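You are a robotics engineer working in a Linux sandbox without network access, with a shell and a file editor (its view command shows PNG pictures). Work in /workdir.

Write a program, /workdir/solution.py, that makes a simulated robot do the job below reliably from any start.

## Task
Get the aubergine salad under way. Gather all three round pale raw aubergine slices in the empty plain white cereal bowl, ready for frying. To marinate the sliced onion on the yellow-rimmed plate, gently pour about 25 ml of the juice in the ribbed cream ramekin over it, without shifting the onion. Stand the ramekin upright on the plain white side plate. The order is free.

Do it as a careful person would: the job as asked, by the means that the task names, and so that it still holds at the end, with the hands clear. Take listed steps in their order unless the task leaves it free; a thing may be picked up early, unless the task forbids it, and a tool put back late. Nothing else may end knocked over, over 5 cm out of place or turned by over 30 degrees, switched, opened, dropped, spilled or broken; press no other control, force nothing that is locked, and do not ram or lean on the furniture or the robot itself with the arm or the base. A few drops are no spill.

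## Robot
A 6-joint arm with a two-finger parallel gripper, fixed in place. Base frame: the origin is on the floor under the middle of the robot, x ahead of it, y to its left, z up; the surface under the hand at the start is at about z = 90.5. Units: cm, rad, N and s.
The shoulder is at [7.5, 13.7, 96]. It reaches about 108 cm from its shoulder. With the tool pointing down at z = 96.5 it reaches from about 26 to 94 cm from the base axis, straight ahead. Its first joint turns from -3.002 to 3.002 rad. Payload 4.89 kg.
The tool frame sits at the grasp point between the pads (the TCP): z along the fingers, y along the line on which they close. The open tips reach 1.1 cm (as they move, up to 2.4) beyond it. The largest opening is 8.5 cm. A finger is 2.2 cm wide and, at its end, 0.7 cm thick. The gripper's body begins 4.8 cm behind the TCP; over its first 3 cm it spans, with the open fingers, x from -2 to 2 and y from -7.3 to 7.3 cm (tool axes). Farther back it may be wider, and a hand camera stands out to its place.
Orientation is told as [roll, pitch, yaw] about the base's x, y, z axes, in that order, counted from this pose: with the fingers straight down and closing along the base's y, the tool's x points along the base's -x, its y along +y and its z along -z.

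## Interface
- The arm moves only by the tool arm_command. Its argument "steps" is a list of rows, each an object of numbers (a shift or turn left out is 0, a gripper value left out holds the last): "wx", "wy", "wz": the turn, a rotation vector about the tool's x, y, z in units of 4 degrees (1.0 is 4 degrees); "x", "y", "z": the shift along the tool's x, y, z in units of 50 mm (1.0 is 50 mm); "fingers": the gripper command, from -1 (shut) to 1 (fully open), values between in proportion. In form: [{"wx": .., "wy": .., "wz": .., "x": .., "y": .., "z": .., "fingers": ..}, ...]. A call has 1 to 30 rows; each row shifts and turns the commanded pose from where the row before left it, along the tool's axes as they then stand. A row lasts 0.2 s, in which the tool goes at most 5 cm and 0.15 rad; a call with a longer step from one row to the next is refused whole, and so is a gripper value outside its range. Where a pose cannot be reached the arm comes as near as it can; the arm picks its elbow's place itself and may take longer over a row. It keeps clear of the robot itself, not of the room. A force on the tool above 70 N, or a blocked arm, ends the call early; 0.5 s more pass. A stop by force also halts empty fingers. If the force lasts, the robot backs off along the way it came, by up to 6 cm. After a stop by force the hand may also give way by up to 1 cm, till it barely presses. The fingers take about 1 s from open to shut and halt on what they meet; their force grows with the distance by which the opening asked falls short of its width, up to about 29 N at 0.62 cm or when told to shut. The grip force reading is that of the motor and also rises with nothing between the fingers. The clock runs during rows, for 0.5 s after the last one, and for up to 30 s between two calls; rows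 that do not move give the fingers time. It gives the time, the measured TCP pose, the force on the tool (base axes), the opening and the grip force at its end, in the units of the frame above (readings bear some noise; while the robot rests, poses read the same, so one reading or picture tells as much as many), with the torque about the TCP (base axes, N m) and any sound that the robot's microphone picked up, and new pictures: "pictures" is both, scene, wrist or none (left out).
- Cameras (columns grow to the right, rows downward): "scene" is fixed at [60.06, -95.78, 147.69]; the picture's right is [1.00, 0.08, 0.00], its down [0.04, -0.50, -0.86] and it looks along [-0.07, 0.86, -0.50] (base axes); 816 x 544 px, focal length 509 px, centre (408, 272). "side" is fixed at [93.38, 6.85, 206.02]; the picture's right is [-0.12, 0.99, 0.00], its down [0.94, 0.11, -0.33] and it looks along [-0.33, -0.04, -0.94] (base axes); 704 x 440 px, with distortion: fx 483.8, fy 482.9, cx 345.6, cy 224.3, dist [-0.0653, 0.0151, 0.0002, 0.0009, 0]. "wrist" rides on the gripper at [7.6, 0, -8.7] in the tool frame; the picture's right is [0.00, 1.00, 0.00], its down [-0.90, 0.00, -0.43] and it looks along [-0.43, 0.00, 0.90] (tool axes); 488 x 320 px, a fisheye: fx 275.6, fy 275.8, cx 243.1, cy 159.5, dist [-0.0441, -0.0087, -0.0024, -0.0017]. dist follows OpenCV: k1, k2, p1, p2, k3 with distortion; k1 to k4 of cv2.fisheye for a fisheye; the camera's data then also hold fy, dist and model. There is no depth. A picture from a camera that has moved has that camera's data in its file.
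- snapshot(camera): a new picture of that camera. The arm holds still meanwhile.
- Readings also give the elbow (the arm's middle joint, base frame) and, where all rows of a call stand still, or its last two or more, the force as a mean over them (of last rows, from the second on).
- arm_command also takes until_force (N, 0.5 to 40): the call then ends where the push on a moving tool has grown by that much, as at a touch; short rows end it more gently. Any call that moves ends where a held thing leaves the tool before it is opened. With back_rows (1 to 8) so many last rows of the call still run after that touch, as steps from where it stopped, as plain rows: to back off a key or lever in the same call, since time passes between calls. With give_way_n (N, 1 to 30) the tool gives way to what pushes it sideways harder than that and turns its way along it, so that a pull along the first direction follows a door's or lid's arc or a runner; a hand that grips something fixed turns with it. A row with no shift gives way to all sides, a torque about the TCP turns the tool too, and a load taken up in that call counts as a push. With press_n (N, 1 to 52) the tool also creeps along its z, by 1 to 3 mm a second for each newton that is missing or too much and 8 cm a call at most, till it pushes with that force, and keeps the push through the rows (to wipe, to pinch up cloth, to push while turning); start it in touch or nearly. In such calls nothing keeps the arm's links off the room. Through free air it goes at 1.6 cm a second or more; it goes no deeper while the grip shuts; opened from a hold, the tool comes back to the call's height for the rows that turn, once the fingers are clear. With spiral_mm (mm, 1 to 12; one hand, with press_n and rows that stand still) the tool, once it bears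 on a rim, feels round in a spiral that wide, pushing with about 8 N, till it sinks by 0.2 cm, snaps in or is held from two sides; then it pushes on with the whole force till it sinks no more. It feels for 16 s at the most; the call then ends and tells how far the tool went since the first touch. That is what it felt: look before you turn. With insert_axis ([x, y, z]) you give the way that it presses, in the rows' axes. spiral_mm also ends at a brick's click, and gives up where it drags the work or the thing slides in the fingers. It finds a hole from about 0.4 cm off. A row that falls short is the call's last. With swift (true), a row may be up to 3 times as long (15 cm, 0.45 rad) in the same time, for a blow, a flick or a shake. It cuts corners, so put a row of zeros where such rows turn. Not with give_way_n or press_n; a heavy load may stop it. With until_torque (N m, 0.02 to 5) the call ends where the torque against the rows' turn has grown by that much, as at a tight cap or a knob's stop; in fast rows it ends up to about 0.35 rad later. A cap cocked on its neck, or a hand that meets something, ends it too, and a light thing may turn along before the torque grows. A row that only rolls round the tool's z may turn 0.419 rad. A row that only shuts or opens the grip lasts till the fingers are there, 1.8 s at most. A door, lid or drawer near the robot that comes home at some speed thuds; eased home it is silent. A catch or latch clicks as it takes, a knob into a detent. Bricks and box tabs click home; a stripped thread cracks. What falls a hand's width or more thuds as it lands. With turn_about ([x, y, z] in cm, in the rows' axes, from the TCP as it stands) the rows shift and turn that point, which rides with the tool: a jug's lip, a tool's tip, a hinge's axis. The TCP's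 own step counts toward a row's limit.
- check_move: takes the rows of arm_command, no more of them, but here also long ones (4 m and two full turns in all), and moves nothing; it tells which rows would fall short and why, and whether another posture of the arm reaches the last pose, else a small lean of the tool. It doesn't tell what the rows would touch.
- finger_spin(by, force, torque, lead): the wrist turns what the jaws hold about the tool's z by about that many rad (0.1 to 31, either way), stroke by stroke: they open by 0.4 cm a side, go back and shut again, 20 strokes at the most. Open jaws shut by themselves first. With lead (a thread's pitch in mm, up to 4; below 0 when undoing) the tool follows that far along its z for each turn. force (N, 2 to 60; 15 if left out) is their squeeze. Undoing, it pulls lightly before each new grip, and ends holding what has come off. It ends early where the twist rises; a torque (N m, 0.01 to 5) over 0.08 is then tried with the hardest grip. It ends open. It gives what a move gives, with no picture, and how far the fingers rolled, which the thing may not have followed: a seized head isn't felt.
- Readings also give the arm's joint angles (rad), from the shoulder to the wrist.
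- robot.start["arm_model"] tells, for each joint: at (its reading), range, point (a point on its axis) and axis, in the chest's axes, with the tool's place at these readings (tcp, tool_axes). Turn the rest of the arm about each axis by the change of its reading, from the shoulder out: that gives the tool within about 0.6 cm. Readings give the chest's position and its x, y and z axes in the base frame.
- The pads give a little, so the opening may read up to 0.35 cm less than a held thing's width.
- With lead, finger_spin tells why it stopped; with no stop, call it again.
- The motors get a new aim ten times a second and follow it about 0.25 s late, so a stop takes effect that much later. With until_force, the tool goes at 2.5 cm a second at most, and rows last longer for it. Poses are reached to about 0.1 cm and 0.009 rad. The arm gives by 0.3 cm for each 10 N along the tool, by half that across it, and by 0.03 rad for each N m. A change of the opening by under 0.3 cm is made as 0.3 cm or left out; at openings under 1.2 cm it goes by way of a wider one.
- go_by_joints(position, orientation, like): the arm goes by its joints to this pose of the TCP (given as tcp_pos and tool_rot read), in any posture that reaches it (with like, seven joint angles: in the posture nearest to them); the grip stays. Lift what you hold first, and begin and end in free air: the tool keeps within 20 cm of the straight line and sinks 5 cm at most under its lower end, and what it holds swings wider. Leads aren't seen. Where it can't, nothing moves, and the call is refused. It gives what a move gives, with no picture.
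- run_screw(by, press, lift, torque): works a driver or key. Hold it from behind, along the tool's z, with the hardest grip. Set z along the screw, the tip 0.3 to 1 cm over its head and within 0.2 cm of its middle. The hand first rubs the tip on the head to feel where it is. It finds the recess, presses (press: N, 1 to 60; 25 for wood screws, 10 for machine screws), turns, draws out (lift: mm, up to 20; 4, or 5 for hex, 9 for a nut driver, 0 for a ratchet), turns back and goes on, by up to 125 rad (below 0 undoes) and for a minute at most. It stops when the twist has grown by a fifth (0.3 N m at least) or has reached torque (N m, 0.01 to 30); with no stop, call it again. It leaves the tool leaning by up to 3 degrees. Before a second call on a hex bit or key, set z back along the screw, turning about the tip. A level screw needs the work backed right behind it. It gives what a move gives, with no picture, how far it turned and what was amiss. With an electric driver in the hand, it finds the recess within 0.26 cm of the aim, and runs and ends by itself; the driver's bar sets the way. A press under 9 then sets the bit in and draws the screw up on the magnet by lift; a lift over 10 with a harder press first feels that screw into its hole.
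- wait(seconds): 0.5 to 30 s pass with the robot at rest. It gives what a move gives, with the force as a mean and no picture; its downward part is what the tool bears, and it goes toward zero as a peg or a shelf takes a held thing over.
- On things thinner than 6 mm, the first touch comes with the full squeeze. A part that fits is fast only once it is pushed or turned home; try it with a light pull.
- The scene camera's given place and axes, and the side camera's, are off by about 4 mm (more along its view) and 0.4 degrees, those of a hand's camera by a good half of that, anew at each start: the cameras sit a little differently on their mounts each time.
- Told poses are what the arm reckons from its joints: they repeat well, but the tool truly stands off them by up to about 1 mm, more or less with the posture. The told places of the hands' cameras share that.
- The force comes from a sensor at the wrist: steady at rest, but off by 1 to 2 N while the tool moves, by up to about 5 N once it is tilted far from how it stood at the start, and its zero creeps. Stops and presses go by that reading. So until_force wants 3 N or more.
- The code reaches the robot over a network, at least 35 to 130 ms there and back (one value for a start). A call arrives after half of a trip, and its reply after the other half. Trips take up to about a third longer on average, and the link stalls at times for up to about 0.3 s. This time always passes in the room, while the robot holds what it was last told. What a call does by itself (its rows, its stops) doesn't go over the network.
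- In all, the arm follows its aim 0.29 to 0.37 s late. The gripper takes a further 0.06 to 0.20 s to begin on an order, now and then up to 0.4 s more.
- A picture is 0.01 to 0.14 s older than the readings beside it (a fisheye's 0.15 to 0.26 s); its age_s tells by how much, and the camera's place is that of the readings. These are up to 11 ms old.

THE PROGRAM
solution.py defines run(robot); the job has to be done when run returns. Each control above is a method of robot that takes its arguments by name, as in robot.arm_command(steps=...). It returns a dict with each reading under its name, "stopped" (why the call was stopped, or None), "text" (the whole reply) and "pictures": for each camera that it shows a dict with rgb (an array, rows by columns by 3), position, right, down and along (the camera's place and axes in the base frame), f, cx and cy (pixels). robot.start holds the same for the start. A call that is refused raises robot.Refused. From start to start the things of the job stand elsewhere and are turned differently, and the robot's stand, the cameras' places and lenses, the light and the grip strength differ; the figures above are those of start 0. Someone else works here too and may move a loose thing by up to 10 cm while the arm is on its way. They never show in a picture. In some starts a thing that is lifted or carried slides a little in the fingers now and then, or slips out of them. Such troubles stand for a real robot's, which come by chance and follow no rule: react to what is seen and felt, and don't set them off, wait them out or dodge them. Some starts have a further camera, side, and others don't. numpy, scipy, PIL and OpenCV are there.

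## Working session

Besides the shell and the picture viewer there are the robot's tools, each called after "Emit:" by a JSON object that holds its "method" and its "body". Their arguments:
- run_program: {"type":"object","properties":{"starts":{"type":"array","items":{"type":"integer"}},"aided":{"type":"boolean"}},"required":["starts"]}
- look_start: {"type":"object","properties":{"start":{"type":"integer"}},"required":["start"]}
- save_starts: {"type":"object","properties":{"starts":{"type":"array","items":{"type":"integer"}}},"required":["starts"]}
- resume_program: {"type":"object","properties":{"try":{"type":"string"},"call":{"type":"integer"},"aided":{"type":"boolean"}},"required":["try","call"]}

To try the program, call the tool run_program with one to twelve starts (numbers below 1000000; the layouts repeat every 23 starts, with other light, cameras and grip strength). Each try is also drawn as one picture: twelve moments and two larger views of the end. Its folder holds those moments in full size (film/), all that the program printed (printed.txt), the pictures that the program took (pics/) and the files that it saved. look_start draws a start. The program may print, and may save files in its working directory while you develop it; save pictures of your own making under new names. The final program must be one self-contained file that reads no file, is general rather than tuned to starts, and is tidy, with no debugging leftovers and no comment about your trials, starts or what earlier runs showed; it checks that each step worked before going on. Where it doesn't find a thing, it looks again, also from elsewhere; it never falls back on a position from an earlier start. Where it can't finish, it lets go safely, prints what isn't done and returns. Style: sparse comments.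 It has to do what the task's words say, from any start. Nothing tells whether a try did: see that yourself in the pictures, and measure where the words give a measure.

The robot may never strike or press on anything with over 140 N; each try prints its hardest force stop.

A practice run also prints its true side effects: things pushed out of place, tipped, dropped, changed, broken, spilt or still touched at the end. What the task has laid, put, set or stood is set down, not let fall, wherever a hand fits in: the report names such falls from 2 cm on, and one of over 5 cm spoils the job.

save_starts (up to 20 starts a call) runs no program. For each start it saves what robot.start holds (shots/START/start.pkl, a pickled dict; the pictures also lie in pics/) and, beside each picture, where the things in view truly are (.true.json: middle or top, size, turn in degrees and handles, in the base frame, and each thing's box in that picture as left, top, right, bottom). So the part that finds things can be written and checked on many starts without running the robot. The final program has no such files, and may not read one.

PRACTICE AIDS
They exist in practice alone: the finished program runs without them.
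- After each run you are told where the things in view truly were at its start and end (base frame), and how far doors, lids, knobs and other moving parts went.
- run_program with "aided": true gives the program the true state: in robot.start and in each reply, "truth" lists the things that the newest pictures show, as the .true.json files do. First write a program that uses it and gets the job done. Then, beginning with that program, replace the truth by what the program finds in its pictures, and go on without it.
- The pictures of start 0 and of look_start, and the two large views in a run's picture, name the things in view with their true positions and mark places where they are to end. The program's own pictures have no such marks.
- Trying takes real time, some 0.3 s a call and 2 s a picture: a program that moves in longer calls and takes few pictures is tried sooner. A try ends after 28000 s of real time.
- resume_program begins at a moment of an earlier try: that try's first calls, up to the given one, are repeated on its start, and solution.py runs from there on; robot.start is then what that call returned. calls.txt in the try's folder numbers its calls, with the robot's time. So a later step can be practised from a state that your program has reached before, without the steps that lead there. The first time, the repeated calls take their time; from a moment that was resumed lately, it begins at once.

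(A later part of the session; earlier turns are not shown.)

Emit:
{"method": "run_program", "body": {"starts": [0,1,2,3,5,8], "aided": true}}

```text
start 0: the program ran to its end; ended at 415 s after 258 calls; force stops 0; side effects: none; picture: runs/007_start0/film.png
truly, at the start (base frame, cm): raw aubergine slice middle [46.2, 21.0, 90.8], turned 56.0 degrees; cereal bowl middle [52.8, 42.7, 93.9], turned -66.0 degrees; raw aubergine slice middle [64.9, 11.7, 90.8], turned -143.0 degrees; raw aubergine slice middle [46.7, 6.7, 90.8], turned -112.0 degrees; ramekin middle [58.5, 21.8, 92.8], turned 179.0 degrees; yellow-rimmed plate middle [82.8, 2.8, 91.8], turned -90.0 degrees; side plate middle [54.1, -40.0, 91.5], turned 138.0 degrees
truly, at the end (base frame, cm): raw aubergine slice middle [52.8, 42.8, 92.1], turned 55.0 degrees; cereal bowl middle [52.8, 42.7, 93.9], turned -66.0 degrees; raw aubergine slice middle [64.9, 11.7, 90.8], turned -143.0 degrees; raw aubergine slice middle [52.9, 42.8, 91.6], turned -113.0 degrees; ramekin middle [54.2, -40.1, 93.4], turned 179.0 degrees; yellow-rimmed plate middle [82.8, 2.8, 91.8], turned -90.0 degrees; side plate middle [54.1, -40.0, 91.5], turned 138.0 degrees; tongs middle [83.7, -32.6, 92.0], turned -2.0 degrees; teaspoon middle [80.0, -26.5, 91.2], turned 3.0 degrees
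truly, parts that move: top drawer slides from 0 (shut) to 475 (open) mm: 0 at the start, 0 to 0 on the way, 0 at the end
ravel n7 p[81.97, 11.53, 103.92] r[-0.014, -0.002, 0.002] F[-0.9, -0.4, -2.5] w0.56 g28.2  
#240 t378.7 with_ramekin>pour_portion>measure_juice>travel n21 p[58.64, 25.67, 103.93] r[-0.012, 0.003, 0.001] F[0.1, -0.5, -2.0] w0.56 g27.2  
#241 t381.4 with_ramekin>pour_portion>measure_juice>travel n10 p[58.65, 25.65, 97.24] r[-0.017, -0.003, -0.007] F[-0.6, -0.4, -1.9] w0.56 g28.0  
#244 pic 54 with_ramekin>pour_portion>measure_juice>look
  track [ 0.04 -4.09  0.65] [-0.68 -2.14] 3.036 [0.68 1.   1.   0.73]
  measure [ 0.04 -4.09  0.65] [-0.68 -2.14] 3.037 [0.68 1.   1.   0.73] 33.68250297004558
  poured 24.5 42.78764203813877 27.78912783751796 error -2.1605660653096987
#245 t387.0 with_ramekin>stand_on_plate>hover>travel n10 p[58.58, 25.66, 103.86] r[-0.017, -0.003, -0.007] F[-1.1, 0.5, -2.9] w0.56 g28.1  
#246 t393.7 with_ramekin>stand_on_plate>hover>travel n30 p[55.58, -17.72, 103.87] r[-0.03, -0.011, 0.002] F[-0.8, 0.1, -2.3] w0.56 g28.3  
#247 t397.8 with_ramekin>stand_on_plate>hover>travel n17 p[53.91, -36.12, 103.97] r[-0.038, -0.01, -0.005] F[-0.3, 0.6, -2.3] w0.56 g27.9  
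#248 t399.7 with_ramekin>stand_on_plate>hover>travel n6 p[54.04, -36.18, 100.46] r[-0.035, -0.011, 0.004] F[-0.5, -0.3, -2.4] w0.56 g28.2  
#250 pic 55 with_ramekin>stand_on_plate>hover>look>look
  track [-0.01 -4.1   0.66] [-1.09 -1.69] 3.038 [0.76 1.   1.   1.  ]
#251 t402.2 with_ramekin>stand_on_plate>set_down>travel n3 p[54.28, -35.97, 98.7] r[-0.035, -0.011, 0.004] F[-0.4, -0.2, -1.8] w0.56 g27.3  
#252 t404.3 with_ramekin>stand_on_plate>set_down n7 p[54.18, -35.99, 96.83] r[-0.042, -0.012, -0.005] F[-0.7, -0.3, -1.5] w0.56 g27.6  
#253 t407.2 with_ramekin>stand_on_plate>set_down n23 p[54.2, -35.98, 96.3] r[-0.043, -0.011, -0.005] F[-0.1, -0.1, -1.2] w0.56 g27.2 STOP stopped in row 11: the force on the tool changed by as much as was asked; the commanded pose now lies on the row's line, as far along as the tool got 
#254 t408.9 with_ramekin>stand_on_plate>set_down n3 p[54.2, -35.98, 96.3] r[-0.043, -0.011, -0.005] F[-0.3, -0.3, 0.6] w2.4 g0.0  
#255 t411.8 with_ramekin>stand_on_plate>set_down n10 p[54.19, -36.03, 102.59] r[-0.043, -0.011, -0.005] F[-0.3, -0.1, -0.2] w2.4 g0.1  
#257 pic 56 with_ramekin>stand_on_plate>look>look
  placed [ 54.24 -40.12  95.61] 1.551085222742655 [0.99 1.   0.94 1.  ] 0.050666842361260005 [ 54.15 -40.11]
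#258 t414.7  n5 p[54.19, -36.09, 118.0] r[-0.038, -0.012, -0.005] F[-0.2, -0.6, 0.4] w8.52 g0.1  
2 slices laid in the bowl, 28 ml of juice poured.

start 1: the program ran to its end; ended at 270 s after 161 calls; force stops 0; side effects: none; picture: runs/007_start1/film.png
truly, at the start (base frame, cm): raw aubergine slice middle [54.2, 20.2, 90.8], turned -61.0 degrees; cereal bowl middle [62.0, 41.8, 93.9], turned -75.0 degrees; raw aubergine slice middle [43.9, 29.5, 90.8], turned 87.0 degrees; raw aubergine slice middle [39.6, 15.6, 90.8], turned 34.0 degrees; ramekin middle [43.1, 4.1, 92.8], turned 27.0 degrees; yellow-rimmed plate middle [77.8, 2.8, 91.8], turned -90.0 degrees; side plate middle [49.7, -24.1, 91.5], turned 100.0 degrees; onion sliver middle [72.0, 3.0, 91.7], turned 69.0 degrees; inner onion layer middle [72.5, 0.1, 92.0], turned -48.0 degrees; middle onion layer middle [72.7, 0.1, 91.9], turned -48.0 degrees; outer onion layer middle [72.0, 1.7, 91.5], turned -35.0 degrees; outer onion layer middle [73.1, 3.9, 92.0], turned 100.0 degrees; outer onion layer middle [73.0, 0.2, 91.9], turned -48.0 degrees; outer onion layer middle [73.6, -2.0, 91.5], turned 126.0 degrees; red onion piece middle [74.3, 5.5, 92.1], turned -123.0 degrees; onion heart middle [75.9, 2.5, 92.8], turned -64.0 degrees
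truly, at the end (base frame, cm): raw aubergine slice middle [62.2, 41.7, 92.1], turned -63.0 degrees; cereal bowl middle [62.0, 41.8, 93.9], turned -75.0 degrees; raw aubergine slice middle [61.9, 42.0, 91.6], turned 85.0 degrees; raw aubergine slice middle [62.0, 41.9, 92.7], turned 33.0 degrees; ramekin middle [49.8, -24.1, 93.4], turned 26.0 degrees; yellow-rimmed plate middle [77.8, 2.8, 91.8], turned -90.0 degrees; side plate middle [49.7, -24.1, 91.5], turned 100.0 degrees; teaspoon middle [75.0, -26.5, 91.2], turned 3.0 degrees; outer onion layer middle [73.6, -2.0, 91.5], turned 126.0 degrees; inner onion layer middle [72.5, 0.1, 92.0], turned -48.0 degrees; tongs middle [78.7, -32.6, 92.0], turned -2.0 degrees; middle onion layer middle [72.7, 0.2, 91.9], turned -48.0 degrees; outer onion layer middle [73.0, 0.2, 91.9], turned -48.0 degrees; onion heart middle [75.5, -1.7, 92.0], turned 42.0 degrees; outer onion layer middle [72.0, 1.7, 91.6], turned -35.0 degrees; inner onion layer middle [75.5, -1.3, 92.1], turned 42.0 degrees
truly, parts that move: top drawer slides from 0 (shut) to 475 (open) mm: 0 at the start, 0 to 0 on the way, 0 at the end
32.6 with_ramekin>pour_portion>pour>tip n20 p[76.97, 11.5, 99.94] r[-0.042, 0.023, 0.002] F[0.1, 1.5, -2.5] w0.57 g20.0  
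#143 t234.5 with_ramekin>pour_portion>measure_juice>travel n6 p[76.92, 11.5, 103.93] r[-0.042, 0.023, 0.002] F[0.1, 0.9, -2.7] w0.57 g19.6  
#144 t240.4 with_ramekin>pour_portion>measure_juice>travel n26 p[43.31, 7.98, 103.8] r[-0.038, 0.019, 0.0] F[1.4, 0.4, -2.4] w0.57 g20.3  
#145 t243.1 with_ramekin>pour_portion>measure_juice>travel n10 p[43.31, 7.99, 97.68] r[-0.042, 0.016, 0.0] F[0.6, 0.1, -2.6] w0.57 g19.9  
#148 pic 30 with_ramekin>pour_portion>measure_juice>look
  track [ 0.15 -4.07  1.32] [-0.76 -3.18] 2.883 [0.97 1.   1.   0.98]
  measure [ 0.15 -4.07  1.32] [-0.77 -3.18] 2.883 [0.97 1.   1.   0.98] 40.65243009631401
  poured 21.0 40.15448078578013 23.547405465108888 error -1.1816857329453843
#149 t248.7 with_ramekin>stand_on_plate>hover>travel n10 p[43.29, 8.04, 103.89] r[-0.042, 0.016, 0.0] F[0.8, 0.4, -3.3] w0.57 g20.2  
#150 t253.8 with_ramekin>stand_on_plate>hover>travel n22 p[49.77, -20.37, 103.93] r[-0.056, -0.019, 0.004] F[-0.3, 0.7, -2.3] w0.57 g20.2  
#151 t255.5 with_ramekin>stand_on_plate>hover>travel n5 p[49.63, -20.33, 101.12] r[-0.057, -0.012, 0.003] F[0.7, 0.9, -2.3] w0.57 g20.0  
#153 pic 31 with_ramekin>stand_on_plate>hover>look>look
  track [ 0.04 -4.09  1.51] [-0.49 -1.63] 2.86 [0.72 1.   0.04 0.96]
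#154 t258.1 with_ramekin>stand_on_plate>set_down>travel n3 p[49.71, -19.95, 99.3] r[-0.054, -0.012, -0.005] F[0.0, 1.3, -1.9] w0.57 g19.5  
#155 t260.1 with_ramekin>stand_on_plate>set_down n7 p[49.78, -20.02, 97.47] r[-0.05, -0.011, 0.003] F[2.1, 0.8, -2.2] w0.57 g19.9  
#156 t263.1 with_ramekin>stand_on_plate>set_down n24 p[49.76, -19.93, 96.86] r[-0.058, -0.012, 0.004] F[1.4, 1.0, -1.2] w0.57 g19.4 STOP stopped in row 12: the force on the tool changed by as much as was asked; the commanded pose now lies on the row's line, as far along as the tool got 
#157 t264.8 with_ramekin>stand_on_plate>set_down n3 p[49.76, -19.93, 96.87] r[-0.058, -0.012, 0.004] F[1.4, 1.0, 0.8] w2.39 g0.1  
#158 t267.3 with_ramekin>stand_on_plate>set_down n9 p[49.78, -19.95, 102.55] r[-0.058, -0.012, 0.004] F[0.2, 1.0, 0.1] w2.39 g0.3  
#160 pic 32 with_ramekin>stand_on_plate>look>look
  placed [ 49.74 -24.08  95.53] 2.304034987268057 [0.93 1.   0.87 1.  ] 0.05204216601663768 [ 49.58 -24.13]
#161 t270.3  n5 p[49.74, -19.93, 118.06] r[-0.059, -0.012, 0.004] F[0.7, 0.6, -0.1] w8.48 g0.1  
3 slices laid in the bowl, 24 ml of juice poured.

start 2: the program ran to its end; ended at 274 s after 160 calls; force stops 0; side effects: none; picture: runs/007_start2/film.png
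truly, at the start (base frame, cm): raw aubergine slice middle [47.7, 7.6, 90.8], turned 119.0 degrees; cereal bowl middle [48.1, 57.0, 93.9], turned 175.0 degrees; raw aubergine slice middle [55.8, 11.5, 90.8], turned -129.0 degrees; raw aubergine slice middle [44.9, 32.0, 90.8], turned -30.0 degrees; ramekin middle [63.3, -6.8, 92.8], turned -105.0 degrees; yellow-rimmed plate middle [82.8, 2.8, 91.8], turned -90.0 degrees; side plate middle [53.8, -28.6, 91.5], turned 113.0 degrees; inner onion layer middle [77.5, 0.1, 92.0], turned -48.0 degrees; outer onion layer middle [78.1, 3.9, 92.0], turned 100.0 degrees; outer onion layer middle [77.0, 1.7, 91.5], turned -35.0 degrees; middle onion layer middle [77.7, 0.1, 91.9], turned -48.0 degrees; outer onion layer middle [78.0, 0.2, 91.9], turned -48.0 degrees; outer onion layer middle [78.6, -2.0, 91.5], turned 126.0 degrees; red onion piece middle [79.3, 5.5, 92.1], turned -123.0 degrees; inner onion layer middle [79.9, 6.8, 92.1], turned -47.0 degrees; outer onion layer middle [80.4, -0.7, 92.1], turned 41.0 degrees
truly, at the end (base frame, cm): raw aubergine slice middle [48.1, 56.8, 92.7], turned 118.0 degrees; cereal bowl middle [48.1, 57.0, 93.9], turned 175.0 degrees; raw aubergine slice middle [48.0, 56.9, 92.1], turned -133.0 degrees; raw aubergine slice middle [48.2, 56.8, 91.6], turned -32.0 degrees; ramekin middle [53.8, -28.6, 93.4], turned -103.0 degrees; yellow-rimmed plate middle [82.8, 2.8, 91.8], turned -90.0 degrees; side plate middle [53.8, -28.6, 91.5], turned 113.0 degrees; teaspoon middle [80.0, -26.5, 91.2], turned 3.0 degrees; tongs middle [83.7, -32.6, 92.0], turned -2.0 degrees; inner onion layer middle [77.5, 0.1, 92.0], turned -48.0 degrees; middle onion layer middle [77.7, 0.2, 91.9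], turned -48.0 degrees; outer onion layer middle [78.0, 0.2, 91.9], turned -48.0 degrees; serving spoon middle [83.0, -21.0, 91.6], turned 0.0 degrees; inner onion layer middle [80.5, -1.4, 92.1], turned 45.0 degrees; middle onion layer middle [80.5, -1.1, 92.1], turned 45.0 degrees; outer onion layer middle [77.0, 1.7, 91.6], turned -36.0 degrees
truly, parts that move: top drawer slides from 0 (shut) to 475 (open) mm: 0 at the start, 0 to 0 on the way, 0 at the end; second drawer slides from 0 (shut) to 475 (open) mm: 0 at the start, 0 to 0 on the way, 0 at the end
>pour_portion>pour>tip n22 p[81.54, 11.94, 101.33] r[-0.094, -0.021, 0.002] F[0.1, 0.6, -1.7] w0.56 g39.6  
#142 t242.4 with_ramekin>pour_portion>measure_juice>travel n4 p[81.59, 11.9, 103.87] r[-0.094, -0.021, 0.002] F[-1.3, 0.5, -2.6] w0.56 g39.4  
#143 t246.7 with_ramekin>pour_portion>measure_juice>travel n18 p[63.18, -2.6, 103.87] r[-0.094, -0.021, 0.002] F[-0.4, 0.6, -2.0] w0.56 g39.7  
#144 t248.9 with_ramekin>pour_portion>measure_juice>travel n8 p[63.24, -2.57, 98.88] r[-0.094, -0.021, 0.002] F[-0.7, 0.4, -2.7] w0.56 g39.8  
#147 pic 28 with_ramekin>pour_portion>measure_juice>look
  track [-0.24 -4.19  2.5 ] [-1.35 -6.04] 3.015 [1.   0.92 1.   0.98]
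  measure [-0.24 -4.19  2.5 ] [-1.35 -6.03] 3.015 [1.   0.92 1.   0.98] 34.65358331718986
  poured 24.5 43.53328370021797 26.44384692244148 error -0.8744046758904898
#148 t254.1 with_ramekin>stand_on_plate>hover>travel n8 p[63.23, -2.57, 103.9] r[-0.094, -0.021, 0.002] F[-0.3, 0.7, -2.6] w0.56 g39.2  
#149 t258.4 with_ramekin>stand_on_plate>hover>travel n18 p[53.7, -24.53, 103.82] r[-0.103, -0.025, 0.002] F[-0.4, 1.5, -2.1] w0.56 g39.8  
#150 t259.6 with_ramekin>stand_on_plate>hover>travel n3 p[53.71, -24.44, 102.03] r[-0.105, -0.026, 0.002] F[-0.7, 1.0, -1.2] w0.56 g39.3  
#152 pic 29 with_ramekin>stand_on_plate>hover>look>look
  track [-0.25 -4.21  2.56] [-1.4  -5.98] 3.008 [0.76 1.   1.   1.  ]
#153 t262.2 with_ramekin>stand_on_plate>set_down>travel n3 p[53.73, -24.36, 100.22] r[-0.108, -0.025, 0.002] F[-0.1, 0.6, -1.7] w0.56 g39.9  
#154 t264.1 with_ramekin>stand_on_plate>set_down n6 p[53.75, -24.26, 98.49] r[-0.108, -0.025, 0.002] F[-0.6, 0.8, -1.7] w0.56 g39.1  
#155 t267.4 with_ramekin>stand_on_plate>set_down n25 p[53.78, -24.25, 97.66] r[-0.11, -0.025, 0.002] F[-0.7, 0.7, -1.1] w0.56 g39.2 STOP stopped in row 14: the force on the tool changed by as much as was asked; the commanded pose now lies on the row's line, as far along as the tool got 
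#156 t269.1 with_ramekin>stand_on_plate>set_down n3 p[53.78, -24.25, 97.67] r[-0.11, -0.025, 0.002] F[-0.7, 0.6, 0.6] w2.39 g0.1  
#157 t271.3 with_ramekin>stand_on_plate>set_down n8 p[53.79, -24.27, 102.59] r[-0.102, -0.024, 0.002] F[0.3, 0.8, -0.1] w2.39 g0.1  
#159 pic 30 with_ramekin>stand_on_plate>look>look
  placed [ 54.15 -28.74  95.48] 0.10719907931215739 [1. 1. 1. 1.] 0.012036958704791488 [ 54.07 -28.73]
#160 t274.3  n5 p[53.8, -24.23, 117.96] r[-0.105, -0.028, 0.002] F[-0.8, 1.3, -1.2] w8.51 g0.1  
3 slices laid in the bowl, 26 ml of juice poured.

start 3: the program ran to its end; ended at 291 s after 170 calls; force stops 0; side effects: none; picture: runs/007_start3/film.png
truly, at the start (base frame, cm): raw aubergine slice middle [39.6, 28.0, 90.8], turned 49.0 degrees; cereal bowl middle [57.9, 41.4, 93.9], turned -72.0 degrees; raw aubergine slice middle [58.1, 4.4, 90.8], turned 160.0 degrees; raw aubergine slice middle [42.8, 16.9, 90.8], turned 163.0 degrees; ramekin middle [45.0, 0.4, 92.8], turned 151.0 degrees; yellow-rimmed plate middle [77.8, 2.8, 91.8], turned -90.0 degrees; side plate middle [49.2, -35.6, 91.5], turned 8.0 degrees
truly, at the end (base frame, cm): raw aubergine slice middle [58.1, 41.5, 92.1], turned 48.0 degrees; cereal bowl middle [57.9, 41.4, 93.9], turned -72.0 degrees; raw aubergine slice middle [58.1, 41.2, 91.6], turned 158.0 degrees; raw aubergine slice middle [58.1, 41.2, 92.7], turned 162.0 degrees; ramekin middle [49.3, -35.7, 93.4], turned 155.0 degrees; yellow-rimmed plate middle [77.8, 2.8, 91.8], turned -90.0 degrees; side plate middle [49.2, -35.6, 91.5], turned 8.0 degrees; tongs middle [78.6, -32.6, 92.0], turned -2.0 degrees; teaspoon middle [75.0, -26.5, 91.2], turned 3.0 degrees; serving spoon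 middle [78.0, -21.0, 91.6], turned 0.0 degrees
truly, parts that move: top drawer slides from 0 (shut) to 475 (open) mm: 0 at the start, 0 to 0 on the way, 0 at the end
>tip n20 p[77.06, 11.53, 99.38] r[-0.056, 0.005, -0.002] F[-0.2, 0.0, -2.3] w0.54 g20.2  
#152 t254.3 with_ramekin>pour_portion>measure_juice>travel n7 p[77.03, 11.53, 103.9] r[-0.054, 0.005, -0.002] F[-0.6, 0.0, -2.4] w0.54 g19.8  
#153 t260.0 with_ramekin>pour_portion>measure_juice>travel n25 p[45.01, 4.48, 103.79] r[-0.052, -0.005, -0.001] F[-0.6, 0.3, -2.1] w0.54 g19.6  
#154 t262.8 with_ramekin>pour_portion>measure_juice>travel n10 p[45.07, 4.49, 97.47] r[-0.052, -0.007, -0.002] F[-1.1, 0.0, -2.0] w0.54 g19.9  
#157 pic 34 with_ramekin>pour_portion>measure_juice>look
  track [-0.2  -4.23  0.77] [-0.04 -3.48] 2.862 [0.97 1.   1.   1.  ]
  measure [-0.2  -4.23  0.77] [-0.04 -3.48] 2.862 [0.97 1.   1.   1.  ] 41.596008883947036
  poured 21.0 39.2124497535618 24.74022277191149 error -1.6782453491769838
#158 t268.5 with_ramekin>stand_on_plate>hover>travel n10 p[45.05, 4.43, 103.87] r[-0.056, 0.003, -0.002] F[-1.3, 0.2, -3.1] w0.54 g20.7  
#159 t274.8 with_ramekin>stand_on_plate>hover>travel n28 p[49.61, -31.93, 103.83] r[-0.061, -0.003, 0.007] F[-1.0, 0.3, -2.5] w0.54 g19.8  
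#160 t276.6 with_ramekin>stand_on_plate>hover>travel n5 p[49.53, -31.88, 100.51] r[-0.057, -0.004, -0.002] F[-0.8, 0.2, -2.0] w0.54 g19.6  
#162 pic 35 with_ramekin>stand_on_plate>hover>look>look
  track [-0.22 -4.23  1.36] [-0.62 -3.83] 2.866 [0.95 1.   1.   1.  ]
#163 t279.0 with_ramekin>stand_on_plate>set_down>travel n2 p[49.31, -31.54, 99.29] r[-0.066, -0.01, -0.002] F[-0.8, -0.2, -1.9] w0.54 g20.4  
#164 t281.1 with_ramekin>stand_on_plate>set_down n7 p[49.3, -31.53, 97.46] r[-0.065, -0.009, -0.002] F[-0.7, -0.1, -2.0] w0.54 g19.9  
#165 t283.4 with_ramekin>stand_on_plate>set_down n24 p[49.34, -31.44, 97.13] r[-0.066, -0.009, -0.002] F[-0.6, 0.2, -2.0] w0.54 g19.6 STOP stopped in row 8: the force on the tool changed by as much as was asked; the commanded pose now lies on the row's line, as far along as the tool got 
#166 t285.1 with_ramekin>stand_on_plate>set_down n3 p[49.34, -31.44, 97.13] r[-0.066, -0.009, -0.002] F[-1.2, 0.0, 0.4] w2.41 g0.1  
#167 t287.6 with_ramekin>stand_on_plate>set_down n9 p[49.3, -31.42, 102.68] r[-0.066, -0.009, -0.002] F[-0.8, 0.1, -0.1] w2.41 g0.1  
#169 pic 36 with_ramekin>stand_on_plate>look>look
  placed [ 49.61 -35.77  96.  ] 0.7857580393401344 [0.92 1.   0.95 1.  ] 0.03381626700046463 [ 49.57 -35.83]
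#170 t290.7  n5 p[49.27, -31.38, 117.98] r[-0.066, -0.01, -0.002] F[-0.7, -0.1, -0.2] w8.53 g0.2  
3 slices laid in the bowl, 25 ml of juice poured.

start 5: the program ran to its end; ended at 300 s after 175 calls; force stops 0; side effects: none; picture: runs/007_start5/film.png
truly, at the start (base frame, cm): raw aubergine slice middle [62.9, 24.1, 90.8], turned -105.0 degrees; cereal bowl middle [55.7, 46.8, 93.9], turned -86.0 degrees; raw aubergine slice middle [51.5, 28.6, 90.8], turned 65.0 degrees; raw aubergine slice middle [51.3, 13.1, 90.8], turned -41.0 degrees; ramekin middle [57.3, -0.1, 92.8], turned 116.0 degrees; yellow-rimmed plate middle [82.8, 2.8, 91.8], turned -90.0 degrees; side plate middle [52.8, -36.8, 91.5], turned -74.0 degrees
truly, at the end (base frame, cm): raw aubergine slice middle [55.6, 46.9, 92.1], turned -106.0 degrees; cereal bowl middle [55.7, 46.8, 93.9], turned -86.0 degrees; raw aubergine slice middle [55.6, 46.9, 91.6], turned 62.0 degrees; raw aubergine slice middle [56.0, 46.7, 92.7], turned -48.0 degrees; ramekin middle [52.8, -36.8, 93.4], turned 114.0 degrees; yellow-rimmed plate middle [82.8, 2.8, 91.8], turned -90.0 degrees; side plate middle [52.8, -36.8, 91.5], turned -74.0 degrees; tongs middle [83.6, -32.6, 92.0], turned -2.0 degrees; teaspoon middle [80.0, -26.5, 91.2], turned 3.0 degrees
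g29.9  
#156 t261.7 with_ramekin>pour_portion>pour>tip n21 p[81.7, 11.93, 99.9] r[-0.066, -0.014, 0.0] F[-0.2, 0.4, -2.4] w0.67 g29.7  
#157 t263.6 with_ramekin>pour_portion>measure_juice>travel n6 p[81.68, 11.91, 103.89] r[-0.064, -0.014, 0.0] F[-0.1, 0.4, -2.6] w0.67 g29.8  
#158 t268.4 with_ramekin>pour_portion>measure_juice>travel n20 p[57.16, 4.14, 104.0] r[-0.077, -0.01, 0.0] F[0.3, 0.5, -2.3] w0.67 g30.2  
#159 t271.1 with_ramekin>pour_portion>measure_juice>travel n10 p[57.23, 3.95, 97.44] r[-0.075, -0.011, 0.0] F[-0.1, -0.2, -1.9] w0.67 g30.0  
#162 pic 32 with_ramekin>pour_portion>measure_juice>look
  track [ 0.21 -4.08  0.89] [-0.77 -4.04] 2.881 [0.98 1.   1.   0.98]
  measure [ 0.21 -4.08  0.89] [-0.77 -4.05] 2.881 [0.98 1.   1.   0.98] 40.74010630271565
  poured 24.5 40.596123629599894 24.900612338065464 error -0.6982528533681167
#163 t276.6 with_ramekin>stand_on_plate>hover>travel n10 p[57.24, 3.94, 103.88] r[-0.075, -0.011, 0.0] F[-0.1, 0.3, -3.0] w0.67 g30.0  
#164 t282.9 with_ramekin>stand_on_plate>hover>travel n28 p[52.34, -32.56, 103.86] r[-0.071, -0.01, 0.0] F[-0.4, 0.7, -2.4] w0.67 g30.1  
#165 t284.6 with_ramekin>stand_on_plate>hover>travel n5 p[52.4, -32.56, 100.57] r[-0.067, -0.019, 0.0] F[-0.2, 0.1, -1.7] w0.67 g29.4  
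#167 pic 33 with_ramekin>stand_on_plate>hover>look>look
  track [ 0.23 -4.07  0.87] [-0.96 -3.88] 2.873 [0.85 1.   1.   1.  ]
#168 t287.1 with_ramekin>stand_on_plate>set_down>travel n3 p[52.64, -32.65, 98.79] r[-0.073, -0.01, 0.0] F[0.0, 0.0, -1.9] w0.67 g29.9  
#169 t289.1 with_ramekin>stand_on_plate>set_down n6 p[52.64, -32.58, 97.0] r[-0.073, -0.01, 0.0] F[0.3, 0.3, -1.9] w0.67 g29.4  
#170 t292.3 with_ramekin>stand_on_plate>set_down n24 p[52.67, -32.65, 96.25] r[-0.07, -0.019, 0.0] F[0.0, 0.6, -1.9] w0.67 g30.0 STOP stopped in row 14: the force on the tool changed by as much as was asked; the commanded pose now lies on the row's line, as far along as the tool got 
#171 t293.9 with_ramekin>stand_on_plate>set_down n3 p[52.67, -32.65, 96.25] r[-0.07, -0.019, 0.0] F[0.1, 0.5, 0.2] w2.44 g0.1  
#172 t296.6 with_ramekin>stand_on_plate>set_down n10 p[52.65, -32.65, 102.59] r[-0.07, -0.019, 0.0] F[-0.2, 0.4, -0.6] w2.44 g0.1  
#174 pic 34 with_ramekin>stand_on_plate>look>look
  placed [ 52.48 -36.75  95.52] 1.550859398140136 [1.  1.  0.7 1. ] 0.06110611416461867 [ 52.39 -36.71]
#175 t299.5  n5 p[52.69, -32.74, 118.03] r[-0.071, -0.019, 0.0] F[-0.2, 0.1, -0.4] w8.53 g0.0  
3 slices laid in the bowl, 25 ml of juice poured.

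start 8: the program ran to its end; ended at 403 s after 210 calls; force stops 0; side effects: none; picture: runs/007_start8/film.png
truly, at the start (base frame, cm): raw aubergine slice middle [49.2, 35.3, 90.8], turned 42.0 degrees; cereal bowl middle [65.9, 43.9, 93.9], turned 47.0 degrees; raw aubergine slice middle [46.1, 0.0, 90.8], turned 142.0 degrees; raw aubergine slice middle [48.3, 11.2, 90.8], turned 17.0 degrees; ramekin middle [59.2, -1.6, 92.8], turned -122.0 degrees; yellow-rimmed plate middle [82.8, 2.8, 91.8], turned -90.0 degrees; side plate middle [56.9, -38.0, 91.5], turned 167.0 degrees
truly, at the end (base frame, cm): raw aubergine slice middle [49.2, 35.4, 90.8], turned 42.0 degrees; cereal bowl middle [65.9, 43.9, 93.9], turned 47.0 degrees; raw aubergine slice middle [46.1, 0.0, 90.8], turned 142.0 degrees; raw aubergine slice middle [48.3, 11.2, 90.8], turned 17.0 degrees; ramekin middle [57.1, -38.1, 93.4], turned -121.0 degrees; yellow-rimmed plate middle [82.8, 2.8, 91.8], turned -90.0 degrees; side plate middle [56.9, -38.0, 91.5], turned 167.0 degrees; tongs middle [83.6, -32.6, 92.0], turned -2.0 degrees; teaspoon middle [80.0, -26.5, 91.2], turned 3.0 degrees; serving spoon middle [83.0, -21.0, 91.6], turned 0.0 degrees
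truly, parts that move: top drawer slides from 0 (shut) to 475 (open) mm: 0 at the start, 0 to 0 on the way, 0 at the end
>pour>tip n21 p[82.06, 11.48, 99.36] r[-0.066, 0.002, -0.007] F[-0.3, 1.0, -3.0] w0.65 g25.4  
#192 t367.2 with_ramekin>pour_portion>measure_juice>travel n7 p[82.08, 11.51, 103.91] r[-0.066, 0.002, -0.007] F[-0.3, 0.6, -2.9] w0.65 g25.7  
#193 t371.8 with_ramekin>pour_portion>measure_juice>travel n19 p[59.13, 2.34, 103.87] r[-0.066, -0.002, 0.002] F[-0.1, 0.6, -2.5] w0.65 g25.8  
#194 t374.5 with_ramekin>pour_portion>measure_juice>travel n10 p[59.12, 2.35, 97.53] r[-0.066, -0.002, 0.002] F[0.2, 1.3, -2.8] w0.65 g26.5  
#197 pic 49 with_ramekin>pour_portion>measure_juice>look
  track [-0.08 -4.14  0.38] [-0.54 -4.04] 2.917 [0.97 1.   1.   1.  ]
  measure [-0.08 -4.14  0.38] [-0.54 -4.04] 2.917 [0.97 1.   1.   1.  ] 39.09183607054803
  poured 24.5 40.55822353225045 27.927171021410146 error -1.5358578873763062
#198 t380.2 with_ramekin>stand_on_plate>hover>travel n10 p[59.05, 2.38, 103.89] r[-0.066, -0.002, 0.002] F[-0.4, 1.0, -3.3] w0.65 g25.8  
#199 t386.5 with_ramekin>stand_on_plate>hover>travel n28 p[56.76, -34.44, 103.87] r[-0.072, -0.009, -0.005] F[-0.2, 1.3, -2.8] w0.65 g25.7  
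#200 t388.4 with_ramekin>stand_on_plate>hover>travel n6 p[56.71, -34.32, 100.06] r[-0.068, -0.009, 0.004] F[-0.9, 0.9, -2.4] w0.65 g25.5  
#202 pic 50 with_ramekin>stand_on_plate>hover>look>look
  track [-0.09 -4.15  0.36] [-0.55 -3.96] 2.921 [0.92 1.   1.   0.98]
#203 t391.3 with_ramekin>stand_on_plate>set_down>travel n3 p[57.07, -33.86, 98.36] r[-0.068, -0.009, 0.004] F[-0.4, 0.9, -2.7] w0.65 g25.8  
#204 t393.4 with_ramekin>stand_on_plate>set_down n7 p[57.02, -33.94, 96.45] r[-0.073, -0.007, -0.005] F[0.0, 0.7, -2.8] w0.65 g25.8  
#205 t395.0 with_ramekin>stand_on_plate>set_down n24 p[57.0, -33.93, 96.33] r[-0.073, -0.007, -0.005] F[-0.5, 0.7, -2.4] w0.65 g25.9 STOP stopped in row 5: the force on the tool changed by as much as was asked; the commanded pose now lies on the row's line, as far along as the tool got 
#206 t396.7 with_ramekin>stand_on_plate>set_down n3 p[57.0, -33.94, 96.34] r[-0.073, -0.007, -0.005] F[-0.2, 0.5, -0.4] w2.4 g0.0  
#207 t399.4 with_ramekin>stand_on_plate>set_down n10 p[56.97, -33.93, 102.57] r[-0.073, -0.007, -0.005] F[-0.4, 1.0, -1.0] w2.4 g0.0  
#209 pic 51 with_ramekin>stand_on_plate>look>look
  placed [ 57.08 -38.13  96.04] 0.9379830194927302 [0.99 1.   0.9  1.  ] 0.07740342619735623 [ 57.04 -38.08]
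#210 t402.5  n5 p[56.94, -34.0, 118.02] r[-0.077, -0.009, -0.005] F[-0.5, 0.8, -0.9] w8.53 g0.1  
0 slices laid in the bowl, 28 ml of juice poured.
```

```bash
cd /workdir; grep -n "Slice:\|Not done\|Ramekin:" runs/007_*/printed.txt | cut -c1-160; echo; grep -n -m1 -B12 "Slice:" runs/007_start8/printed.txt | cut -c1-260; echo; grep -m1 -B6 "Slice:" runs/007_start0/printed.txt | cut -c1-260
```

```text
runs/007_start0/printed.txt:50:Slice: the slice is not where it was; looking again.
runs/007_start0/printed.txt:60:Slice: the slice is not where it was; looking again.
runs/007_start0/printed.txt:70:Slice: the slice is not where it was; looking again.
runs/007_start0/printed.txt:80:Slice: the slice is not where it was; looking again.
runs/007_start0/printed.txt:90:Slice: the slice is not where it was; looking again.
runs/007_start0/printed.txt:100:Slice: the slice is not where it was; looking again.
runs/007_start0/printed.txt:110:Slice: the slice is not where it was; looking again.
runs/007_start0/printed.txt:120:Slice: the slice is not where it was; looking again.
runs/007_start0/printed.txt:130:Slice: the slice is not where it was; looking again.
runs/007_start0/printed.txt:140:Slice: the slice is not where it was; looking again.
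runs/007_start0/printed.txt:145:Not done: the slices are not all in the bowl (only 2 of them were laid in).
runs/007_start1/printed.txt:50:Slice: the slice is not where it was; looking again.
runs/007_start1/printed.txt:60:Slice: the slice is not where it was; looking again.
runs/007_start1/printed.txt:87:Ramekin: the ramekin is not where it was; looking again.
runs/007_start3/printed.txt:50:Slice: the slice is not where it was; looking again.
runs/007_start5/printed.txt:12:Slice: the slice is not between the fingers; looking again.
runs/007_start8/printed.txt:59:Not done: the slices are not all in the bowl (the bowl cannot be made out from close by).


#55 pic 10 gather_slices>lay_slice>look>look
#56 t94.0 gather_slices>take_slice>travel n11 p[64.68, 11.46, 103.66] r[0.002, 0.0, 0.586] F[-0.6, 0.3, -0.1] w5.64 g0.1  
#58 pic 11 gather_slices>take_slice>look>look
#59 t96.4 gather_slices>take_slice n2 p[64.89, 11.6, 101.08] r[-0.003, 0.005, 0.572] F[-0.7, 0.2, 0.3] w5.64 g0.1  
#60 t100.1 gather_slices>take_slice n15 p[64.91, 11.6, 93.91] r[0.0, -0.003, 0.58] F[-0.5, -0.3, 0.4] w5.64 g0.0  
#62 pic 12 gather_slices>take_slice>look>look
Slice: the slice is not where it was; looking again.
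```

```bash
cd /workdir; for s in 0 1 2 3 5 8; do echo == $s; grep "^  " runs/007_start$s/printed.txt | cut -c1-130; done
```

```text
== 0
  standing [58.48 21.74 95.16] [0.37 1.23] 2.407 [0.99 1.   1.   0.98]
  standing [58.51 21.79 95.17] [0.32 1.41] 2.412 [0.98 0.81 1.   0.96]
  track [-0.04 -4.15  0.63] [-0.65 -2.28] 2.431 [0.74 1.   1.   0.95]
  track [-0.01 -4.13  0.68] [-0.72 -2.42] 2.43 [0.71 1.   1.   0.86]
  measure [-0.01 -4.13  0.68] [-0.72 -2.43] 2.43 [0.71 1.   1.   0.86] 61.47163080756354
  track [-0.05 -4.16  0.81] [-0.9  -2.06] 2.314 [0.62 1.   0.85 0.91]
  track [-0.06 -4.01  0.81] [-1.06 -1.03] 2.333 [0.41 0.79 1.   0.47]
  track [ 0.03 -3.99  0.56] [-0.45 -1.39] 2.43 [0.69 0.89 0.84 0.  ]
  track [ 0.11 -4.05  0.5 ] [ 1.2  -2.63] 3.844 [0.61 0.72 0.88 0.54]
  track [ 0.   -4.14  0.69] [-0.77 -2.35] 2.904 [0.63 1.   1.   0.82]
  measure [ 0.   -4.14  0.69] [-0.77 -2.35] 2.904 [0.63 1.   1.   0.84] 39.68335897211979
  poured 21.0 41.42260358281213 21.78827183544375 error -0.3810204713913726
  track [-0.06 -4.12  0.87] [-1.07 -2.02] 2.786 [0.84 1.   0.96 0.95]
  track [ 0.04 -3.98  0.53] [-0.34 -1.03] 2.363 [0.46 0.89 0.92 0.12]
  track [ 0.09 -3.94  0.38] [-0.02 -0.79] 2.745 [0.46 0.76 0.8  0.12]
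  track [ 0.58 -3.67 -0.7 ] [12.03 -7.75] 5.446 [0.55 0.92 0.31 0.46]
  track [ 0.04 -4.09  0.65] [-0.68 -2.14] 3.036 [0.68 1.   1.   0.73]
  measure [ 0.04 -4.09  0.65] [-0.68 -2.14] 3.037 [0.68 1.   1.   0.73] 33.68250297004558
  poured 24.5 42.78764203813877 27.78912783751796 error -2.1605660653096987
  track [-0.01 -4.1   0.66] [-1.09 -1.69] 3.038 [0.76 1.   1.   1.  ]
  placed [ 54.24 -40.12  95.61] 1.551085222742655 [0.99 1.   0.94 1.  ] 0.050666842361260005 [ 54.15 -40.11]
== 1
  standing [42.93  4.14 95.07] [-1.94  1.03] 2.356 [1. 0. 0. 1.]
  standing [42.97  4.15 95.15] [-0.47  0.87] 2.411 [0.99 1.   0.75 0.98]
  standing [42.96  4.12 95.19] [0.05 0.63] 2.346 [1. 1. 1. 1.]
  track [ 0.14 -4.07  0.67] [-0.39 -2.9 ] 2.391 [0.95 1.   1.   0.84]
  track [ 0.12 -4.09  0.7 ] [-0.54 -3.26] 2.371 [1.   1.   1.   0.91]
  measure [ 0.12 -4.09  0.7 ] [-0.54 -3.26] 2.371 [1.   1.   1.   0.91] 64.1998355614229
  track [ 0.07 -4.11  1.57] [-0.87 -3.44] 2.219 [0.88 1.   1.   0.96]
  track [ 0.11 -4.04  1.48] [ 0.11 -3.4 ] 2.397 [0.5  0.75 0.96 0.46]
  track [ 0.2  -3.99  1.24] [ 0.35 -2.9 ] 2.973 [0.29 0.61 0.75 0.48]
  track [ 0.32 -3.92  0.77] [ 0.93 -2.37] 3.765 [0.23 0.65 0.74 0.55]
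  track [ 0.15 -4.07  1.32] [-0.76 -3.18] 2.883 [0.97 1.   1.   0.98]
  measure [ 0.15 -4.07  1.32] [-0.77 -3.18] 2.883 [0.97 1.   1.   0.98] 40.65243009631401
  poured 21.0 40.15448078578013 23.547405465108888 error -1.1816857329453843
  track [ 0.04 -4.09  1.51] [-0.49 -1.63] 2.86 [0.72 1.   0.04 0.96]
  placed [ 49.74 -24.08  95.53] 2.304034987268057 [0.93 1.   0.87 1.  ] 0.05204216601663768 [ 49.58 -24.13]
== 2
  standing [63.54 -6.91 94.98] [-0.25 -0.28] 2.418 [1. 1. 1. 1.]
  standing [63.54 -6.88 95.01] [-0.35 -0.36] 2.447 [1.   0.86 1.   1.  ]
  track [-0.21 -4.2   0.88] [ 0.41 -2.73] 2.458 [0.97 1.   1.   0.88]
  track [-0.19 -4.18  0.84] [ 0.45 -2.83] 2.438 [1.   1.   1.   0.95]
  measure [-0.19 -4.18  0.84] [ 0.45 -2.83] 2.438 [1.   1.   1.   0.95] 61.09743023963134
  track [-0.23 -4.23  1.07] [ 0.19 -2.99] 2.337 [0.61 0.86 1.   0.93]
  track [-0.19 -4.12  0.93] [ 1.31 -2.25] 2.583 [0.5  0.53 1.   0.65]
  track [-0.24 -4.12  1.58] [-0.7  -2.38] 2.461 [0.58 0.89 0.89 0.18]
  track [-0.2  -4.12  1.55] [-0.29 -2.49] 3.773 [0.47 0.84 0.92 0.56]
  track [-0.29 -4.13  2.46] [-1.34 -5.41] 2.887 [1.   0.92 1.   1.  ]
  measure [-0.29 -4.13  2.46] [-1.33 -5.43] 2.888 [1.   0.92 1.   1.  ] 40.449247805007104
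  poured 21.0 41.60262768209307 20.64818243462424 error 0.16929864010260226
  track [-0.2  -4.12  2.32] [-1.3  -4.47] 2.971 [0.23 1.   1.   1.  ]
  track [-0.18 -4.02  2.22] [-0.8  -4.36] 3.76 [0.54 0.9  0.85 0.36]
  track [-0.22 -4.09  2.42] [-1.03 -4.75] 2.461 [0.5  1.   0.85 0.2 ]
  track [-0.22 -4.08  2.42] [-0.88 -4.86] 2.555 [0.45 1.   0.85 0.36]
  track [-0.24 -4.19  2.5 ] [-1.35 -6.04] 3.015 [1.   0.92 1.   0.98]
  measure [-0.24 -4.19  2.5 ] [-1.35 -6.03] 3.015 [1.   0.92 1.   0.98] 34.65358331718986
  poured 24.5 43.53328370021797 26.44384692244148 error -0.8744046758904898
  track [-0.25 -4.21  2.56] [-1.4  -5.98] 3.008 [0.76 1.   1.   1.  ]
  placed [ 54.15 -28.74  95.48] 0.10719907931215739 [1. 1. 1. 1.] 0.012036958704791488 [ 54.07 -28.73]
== 3
  standing [45.22  0.3  95.52] [0.81 0.7 ] 2.339 [0.99 1.   1.   1.  ]
  standing [45.23  0.28 95.52] [0.37 0.5 ] 2.334 [1.   1.   1.   0.98]
  track [-0.2  -4.19  0.32] [-0.11 -2.92] 2.343 [0.97 0.95 1.   1.  ]
  track [-0.23 -4.23  0.32] [-0.07 -3.  ] 2.325 [1.   0.95 1.   1.  ]
  measure [-0.23 -4.23  0.32] [-0.07 -3.  ] 2.325 [1.   0.95 1.   1.  ] 66.33623165585853
  track [-0.25 -4.23  0.5 ] [-0.1  -2.81] 2.224 [0.65 1.   0.96 0.97]
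  track [-0.26 -4.1   0.32] [-0.12 -1.89] 1.873 [0.42 1.   1.   0.25]
  track [-0.2  -4.11  0.24] [ 0.34 -2.24] 2.325 [0.57 1.   0.89 0.  ]
  track [-0.17 -4.04  0.18] [ 0.59 -2.1 ] 2.325 [0.64 1.   0.96 0.  ]
  track [-0.2  -4.23  0.77] [-0.04 -3.48] 2.862 [0.97 1.   1.   1.  ]
  measure [-0.2  -4.23  0.77] [-0.04 -3.48] 2.862 [0.97 1.   1.   1.  ] 41.596008883947036
  poured 21.0 39.2124497535618 24.74022277191149 error -1.6782453491769838
  track [-0.22 -4.23  1.36] [-0.62 -3.83] 2.866 [0.95 1.   1.   1.  ]
  placed [ 49.61 -35.77  96.  ] 0.7857580393401344 [0.92 1.   0.95 1.  ] 0.03381626700046463 [ 49.57 -35.83]
== 5
  standing [57.01 -0.05 94.99] [ 0.85 -0.15] 2.315 [1. 1. 1. 1.]
  standing [56.99 -0.04 95.05] [ 0.62 -0.3 ] 2.349 [0.94 0.86 1.   1.  ]
  track [ 0.22 -4.07  0.83] [-0.66 -3.99] 2.364 [0.98 0.9  1.   0.78]
  track [ 0.22 -4.11  0.86] [-0.63 -4.03] 2.34 [0.97 1.   1.   0.82]
  measure [ 0.22 -4.11  0.86] [-0.63 -4.03] 2.34 [0.97 1.   1.   0.82] 65.64071864078112
  track [ 0.2  -4.07  0.96] [-0.48 -4.21] 2.284 [0.54 1.   1.   0.8 ]
  track [ 0.22 -4.06  0.87] [-0.39 -4.38] 2.497 [0.61 0.95 1.   0.5 ]
  track [ 0.23 -4.01  0.83] [-0.3  -3.92] 3.006 [0.71 0.74 0.81 0.52]
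  track [ 0.3  -3.93  0.64] [ 0.23 -2.59] 3.414 [0.53 0.95 0.84 0.53]
  track [ 0.23 -4.09  0.87] [-0.68 -4.2 ] 2.82 [1. 1. 1. 1.]
  measure [ 0.23 -4.09  0.87] [-0.68 -4.2 ] 2.82 [1. 1. 1. 1.] 43.492657079754586
  poured 21.0 39.51446706158423 22.14806156102653 error -0.5083466729887611
  track [ 0.2  -4.07  0.92] [-0.73 -4.01] 2.798 [0.46 1.   0.96 1.  ]
  track [ 0.24 -4.    0.82] [-0.45 -3.89] 3.484 [0.73 0.75 0.85 0.31]
  track [ 0.3  -4.    0.81] [ 0.5  -3.36] 3.539 [0.73 0.61 0.79 0.41]
  track [ 0.29 -3.96  0.78] [ 0.38 -3.07] 3.679 [0.56 0.67 0.79 0.41]
  track [ 0.21 -4.08  0.89] [-0.77 -4.04] 2.881 [0.98 1.   1.   0.98]
  measure [ 0.21 -4.08  0.89] [-0.77 -4.05] 2.881 [0.98 1.   1.   0.98] 40.74010630271565
  poured 24.5 40.596123629599894 24.900612338065464 error -0.6982528533681167
  track [ 0.23 -4.07  0.87] [-0.96 -3.88] 2.873 [0.85 1.   1.   1.  ]
  placed [ 52.48 -36.75  95.52] 1.550859398140136 [1.  1.  0.7 1. ] 0.06110611416461867 [ 52.39 -36.71]
== 8
  standing [59.15 -1.64 95.63] [-0.1  -0.95] 2.324 [0.99 1.   1.   1.  ]
  standing [59.17 -1.64 95.63] [-0.01 -0.68] 2.32 [1. 1. 1. 1.]
  track [-0.08 -4.16  0.36] [-0.57 -4.14] 2.342 [1.   1.   1.   0.97]
  track [-0.08 -4.18  0.34] [-0.52 -4.24] 2.311 [1. 1. 1. 1.]
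  measure [-0.08 -4.18  0.34] [-0.52 -4.24] 2.311 [1. 1. 1. 1.] 67.01900709195817
  track [-0.07 -4.14  0.35] [-0.48 -4.04] 2.327 [0.39 1.   0.96 1.  ]
  track [-0.11 -4.15  0.4 ] [-0.51 -4.24] 2.307 [1.   1.   0.64 1.  ]
  track [-0.08 -4.13  0.37] [-0.72 -3.93] 2.332 [0.47 1.   1.   0.97]
  track [-0.1  -4.17  0.37] [-0.65 -4.17] 2.31 [0.92 1.   1.   0.97]
  track [-0.05 -4.17  0.42] [-0.7 -4.5] 2.296 [0.9  1.   0.43 1.  ]
  track [-0.09 -4.17  0.38] [-0.45 -4.24] 2.336 [0.34 1.   1.   1.  ]
  track [-0.1  -4.16  0.37] [-0.37 -4.52] 2.4 [0.7  0.94 1.   0.61]
  track [-0.1  -4.07  0.37] [-0.34 -3.91] 2.276 [0.84 1.   0.96 0.12]
  track [-0.08 -4.06  0.33] [-0.22 -3.29] 2.311 [0.68 1.   0.96 0.  ]
  track [-0.1  -4.12  0.39] [-0.6  -4.25] 2.76 [1.   1.   1.   0.98]
  measure [-0.1  -4.12  0.39] [-0.6  -4.25] 2.76 [1.   1.   1.   0.98] 46.24154224676692
  poured 21.0 38.920193644362996 20.777464845191254 error 0.09436631829805531
  track [ 0.19 -3.94 -0.42] [ 0.81 -2.5 ] 3.29 [0.24 1.   0.92 0.98]
  track [-0.05 -4.15  0.4 ] [-0.43 -4.15] 2.765 [0.95 1.   0.68 0.98]
  track [-0.09 -4.15  0.35] [-0.76 -3.67] 2.777 [0.47 1.   1.   1.  ]
  track [-0.07 -4.15  0.38] [-0.64 -3.9 ] 2.768 [0.92 1.   1.   0.93]
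  track [-0.1  -4.18  0.42] [-0.93 -4.13] 2.739 [0.92 1.   0.32 0.91]
  track [ 0.25 -3.96 -0.55] [ 0.99 -2.33] 3.362 [0.19 1.   0.96 0.98]
  track [-0.06 -4.1   0.37] [-0.07 -3.79] 2.452 [0.74 1.   0.93 0.12]
  track [-0.06 -4.06  0.33] [-0.17 -3.25] 2.686 [0.74 1.   0.96 0.12]
  track [-0.07 -4.04  0.32] [ 0.14 -3.37] 2.705 [0.53 0.82 0.93 0.12]
  track [-0.08 -4.14  0.38] [-0.54 -4.04] 2.917 [0.97 1.   1.   1.  ]
  measure [-0.08 -4.14  0.38] [-0.54 -4.04] 2.917 [0.97 1.   1.   1.  ] 39.09183607054803
  poured 24.5 40.55822353225045 27.927171021410146 error -1.5358578873763062
  track [-0.09 -4.15  0.36] [-0.55 -3.96] 2.921 [0.92 1.   1.   0.98]
  placed [ 57.08 -38.13  96.04] 0.9379830194927302 [0.99 1.   0.9  1.  ] 0.07740342619735623 [ 57.04 -38.08]
```

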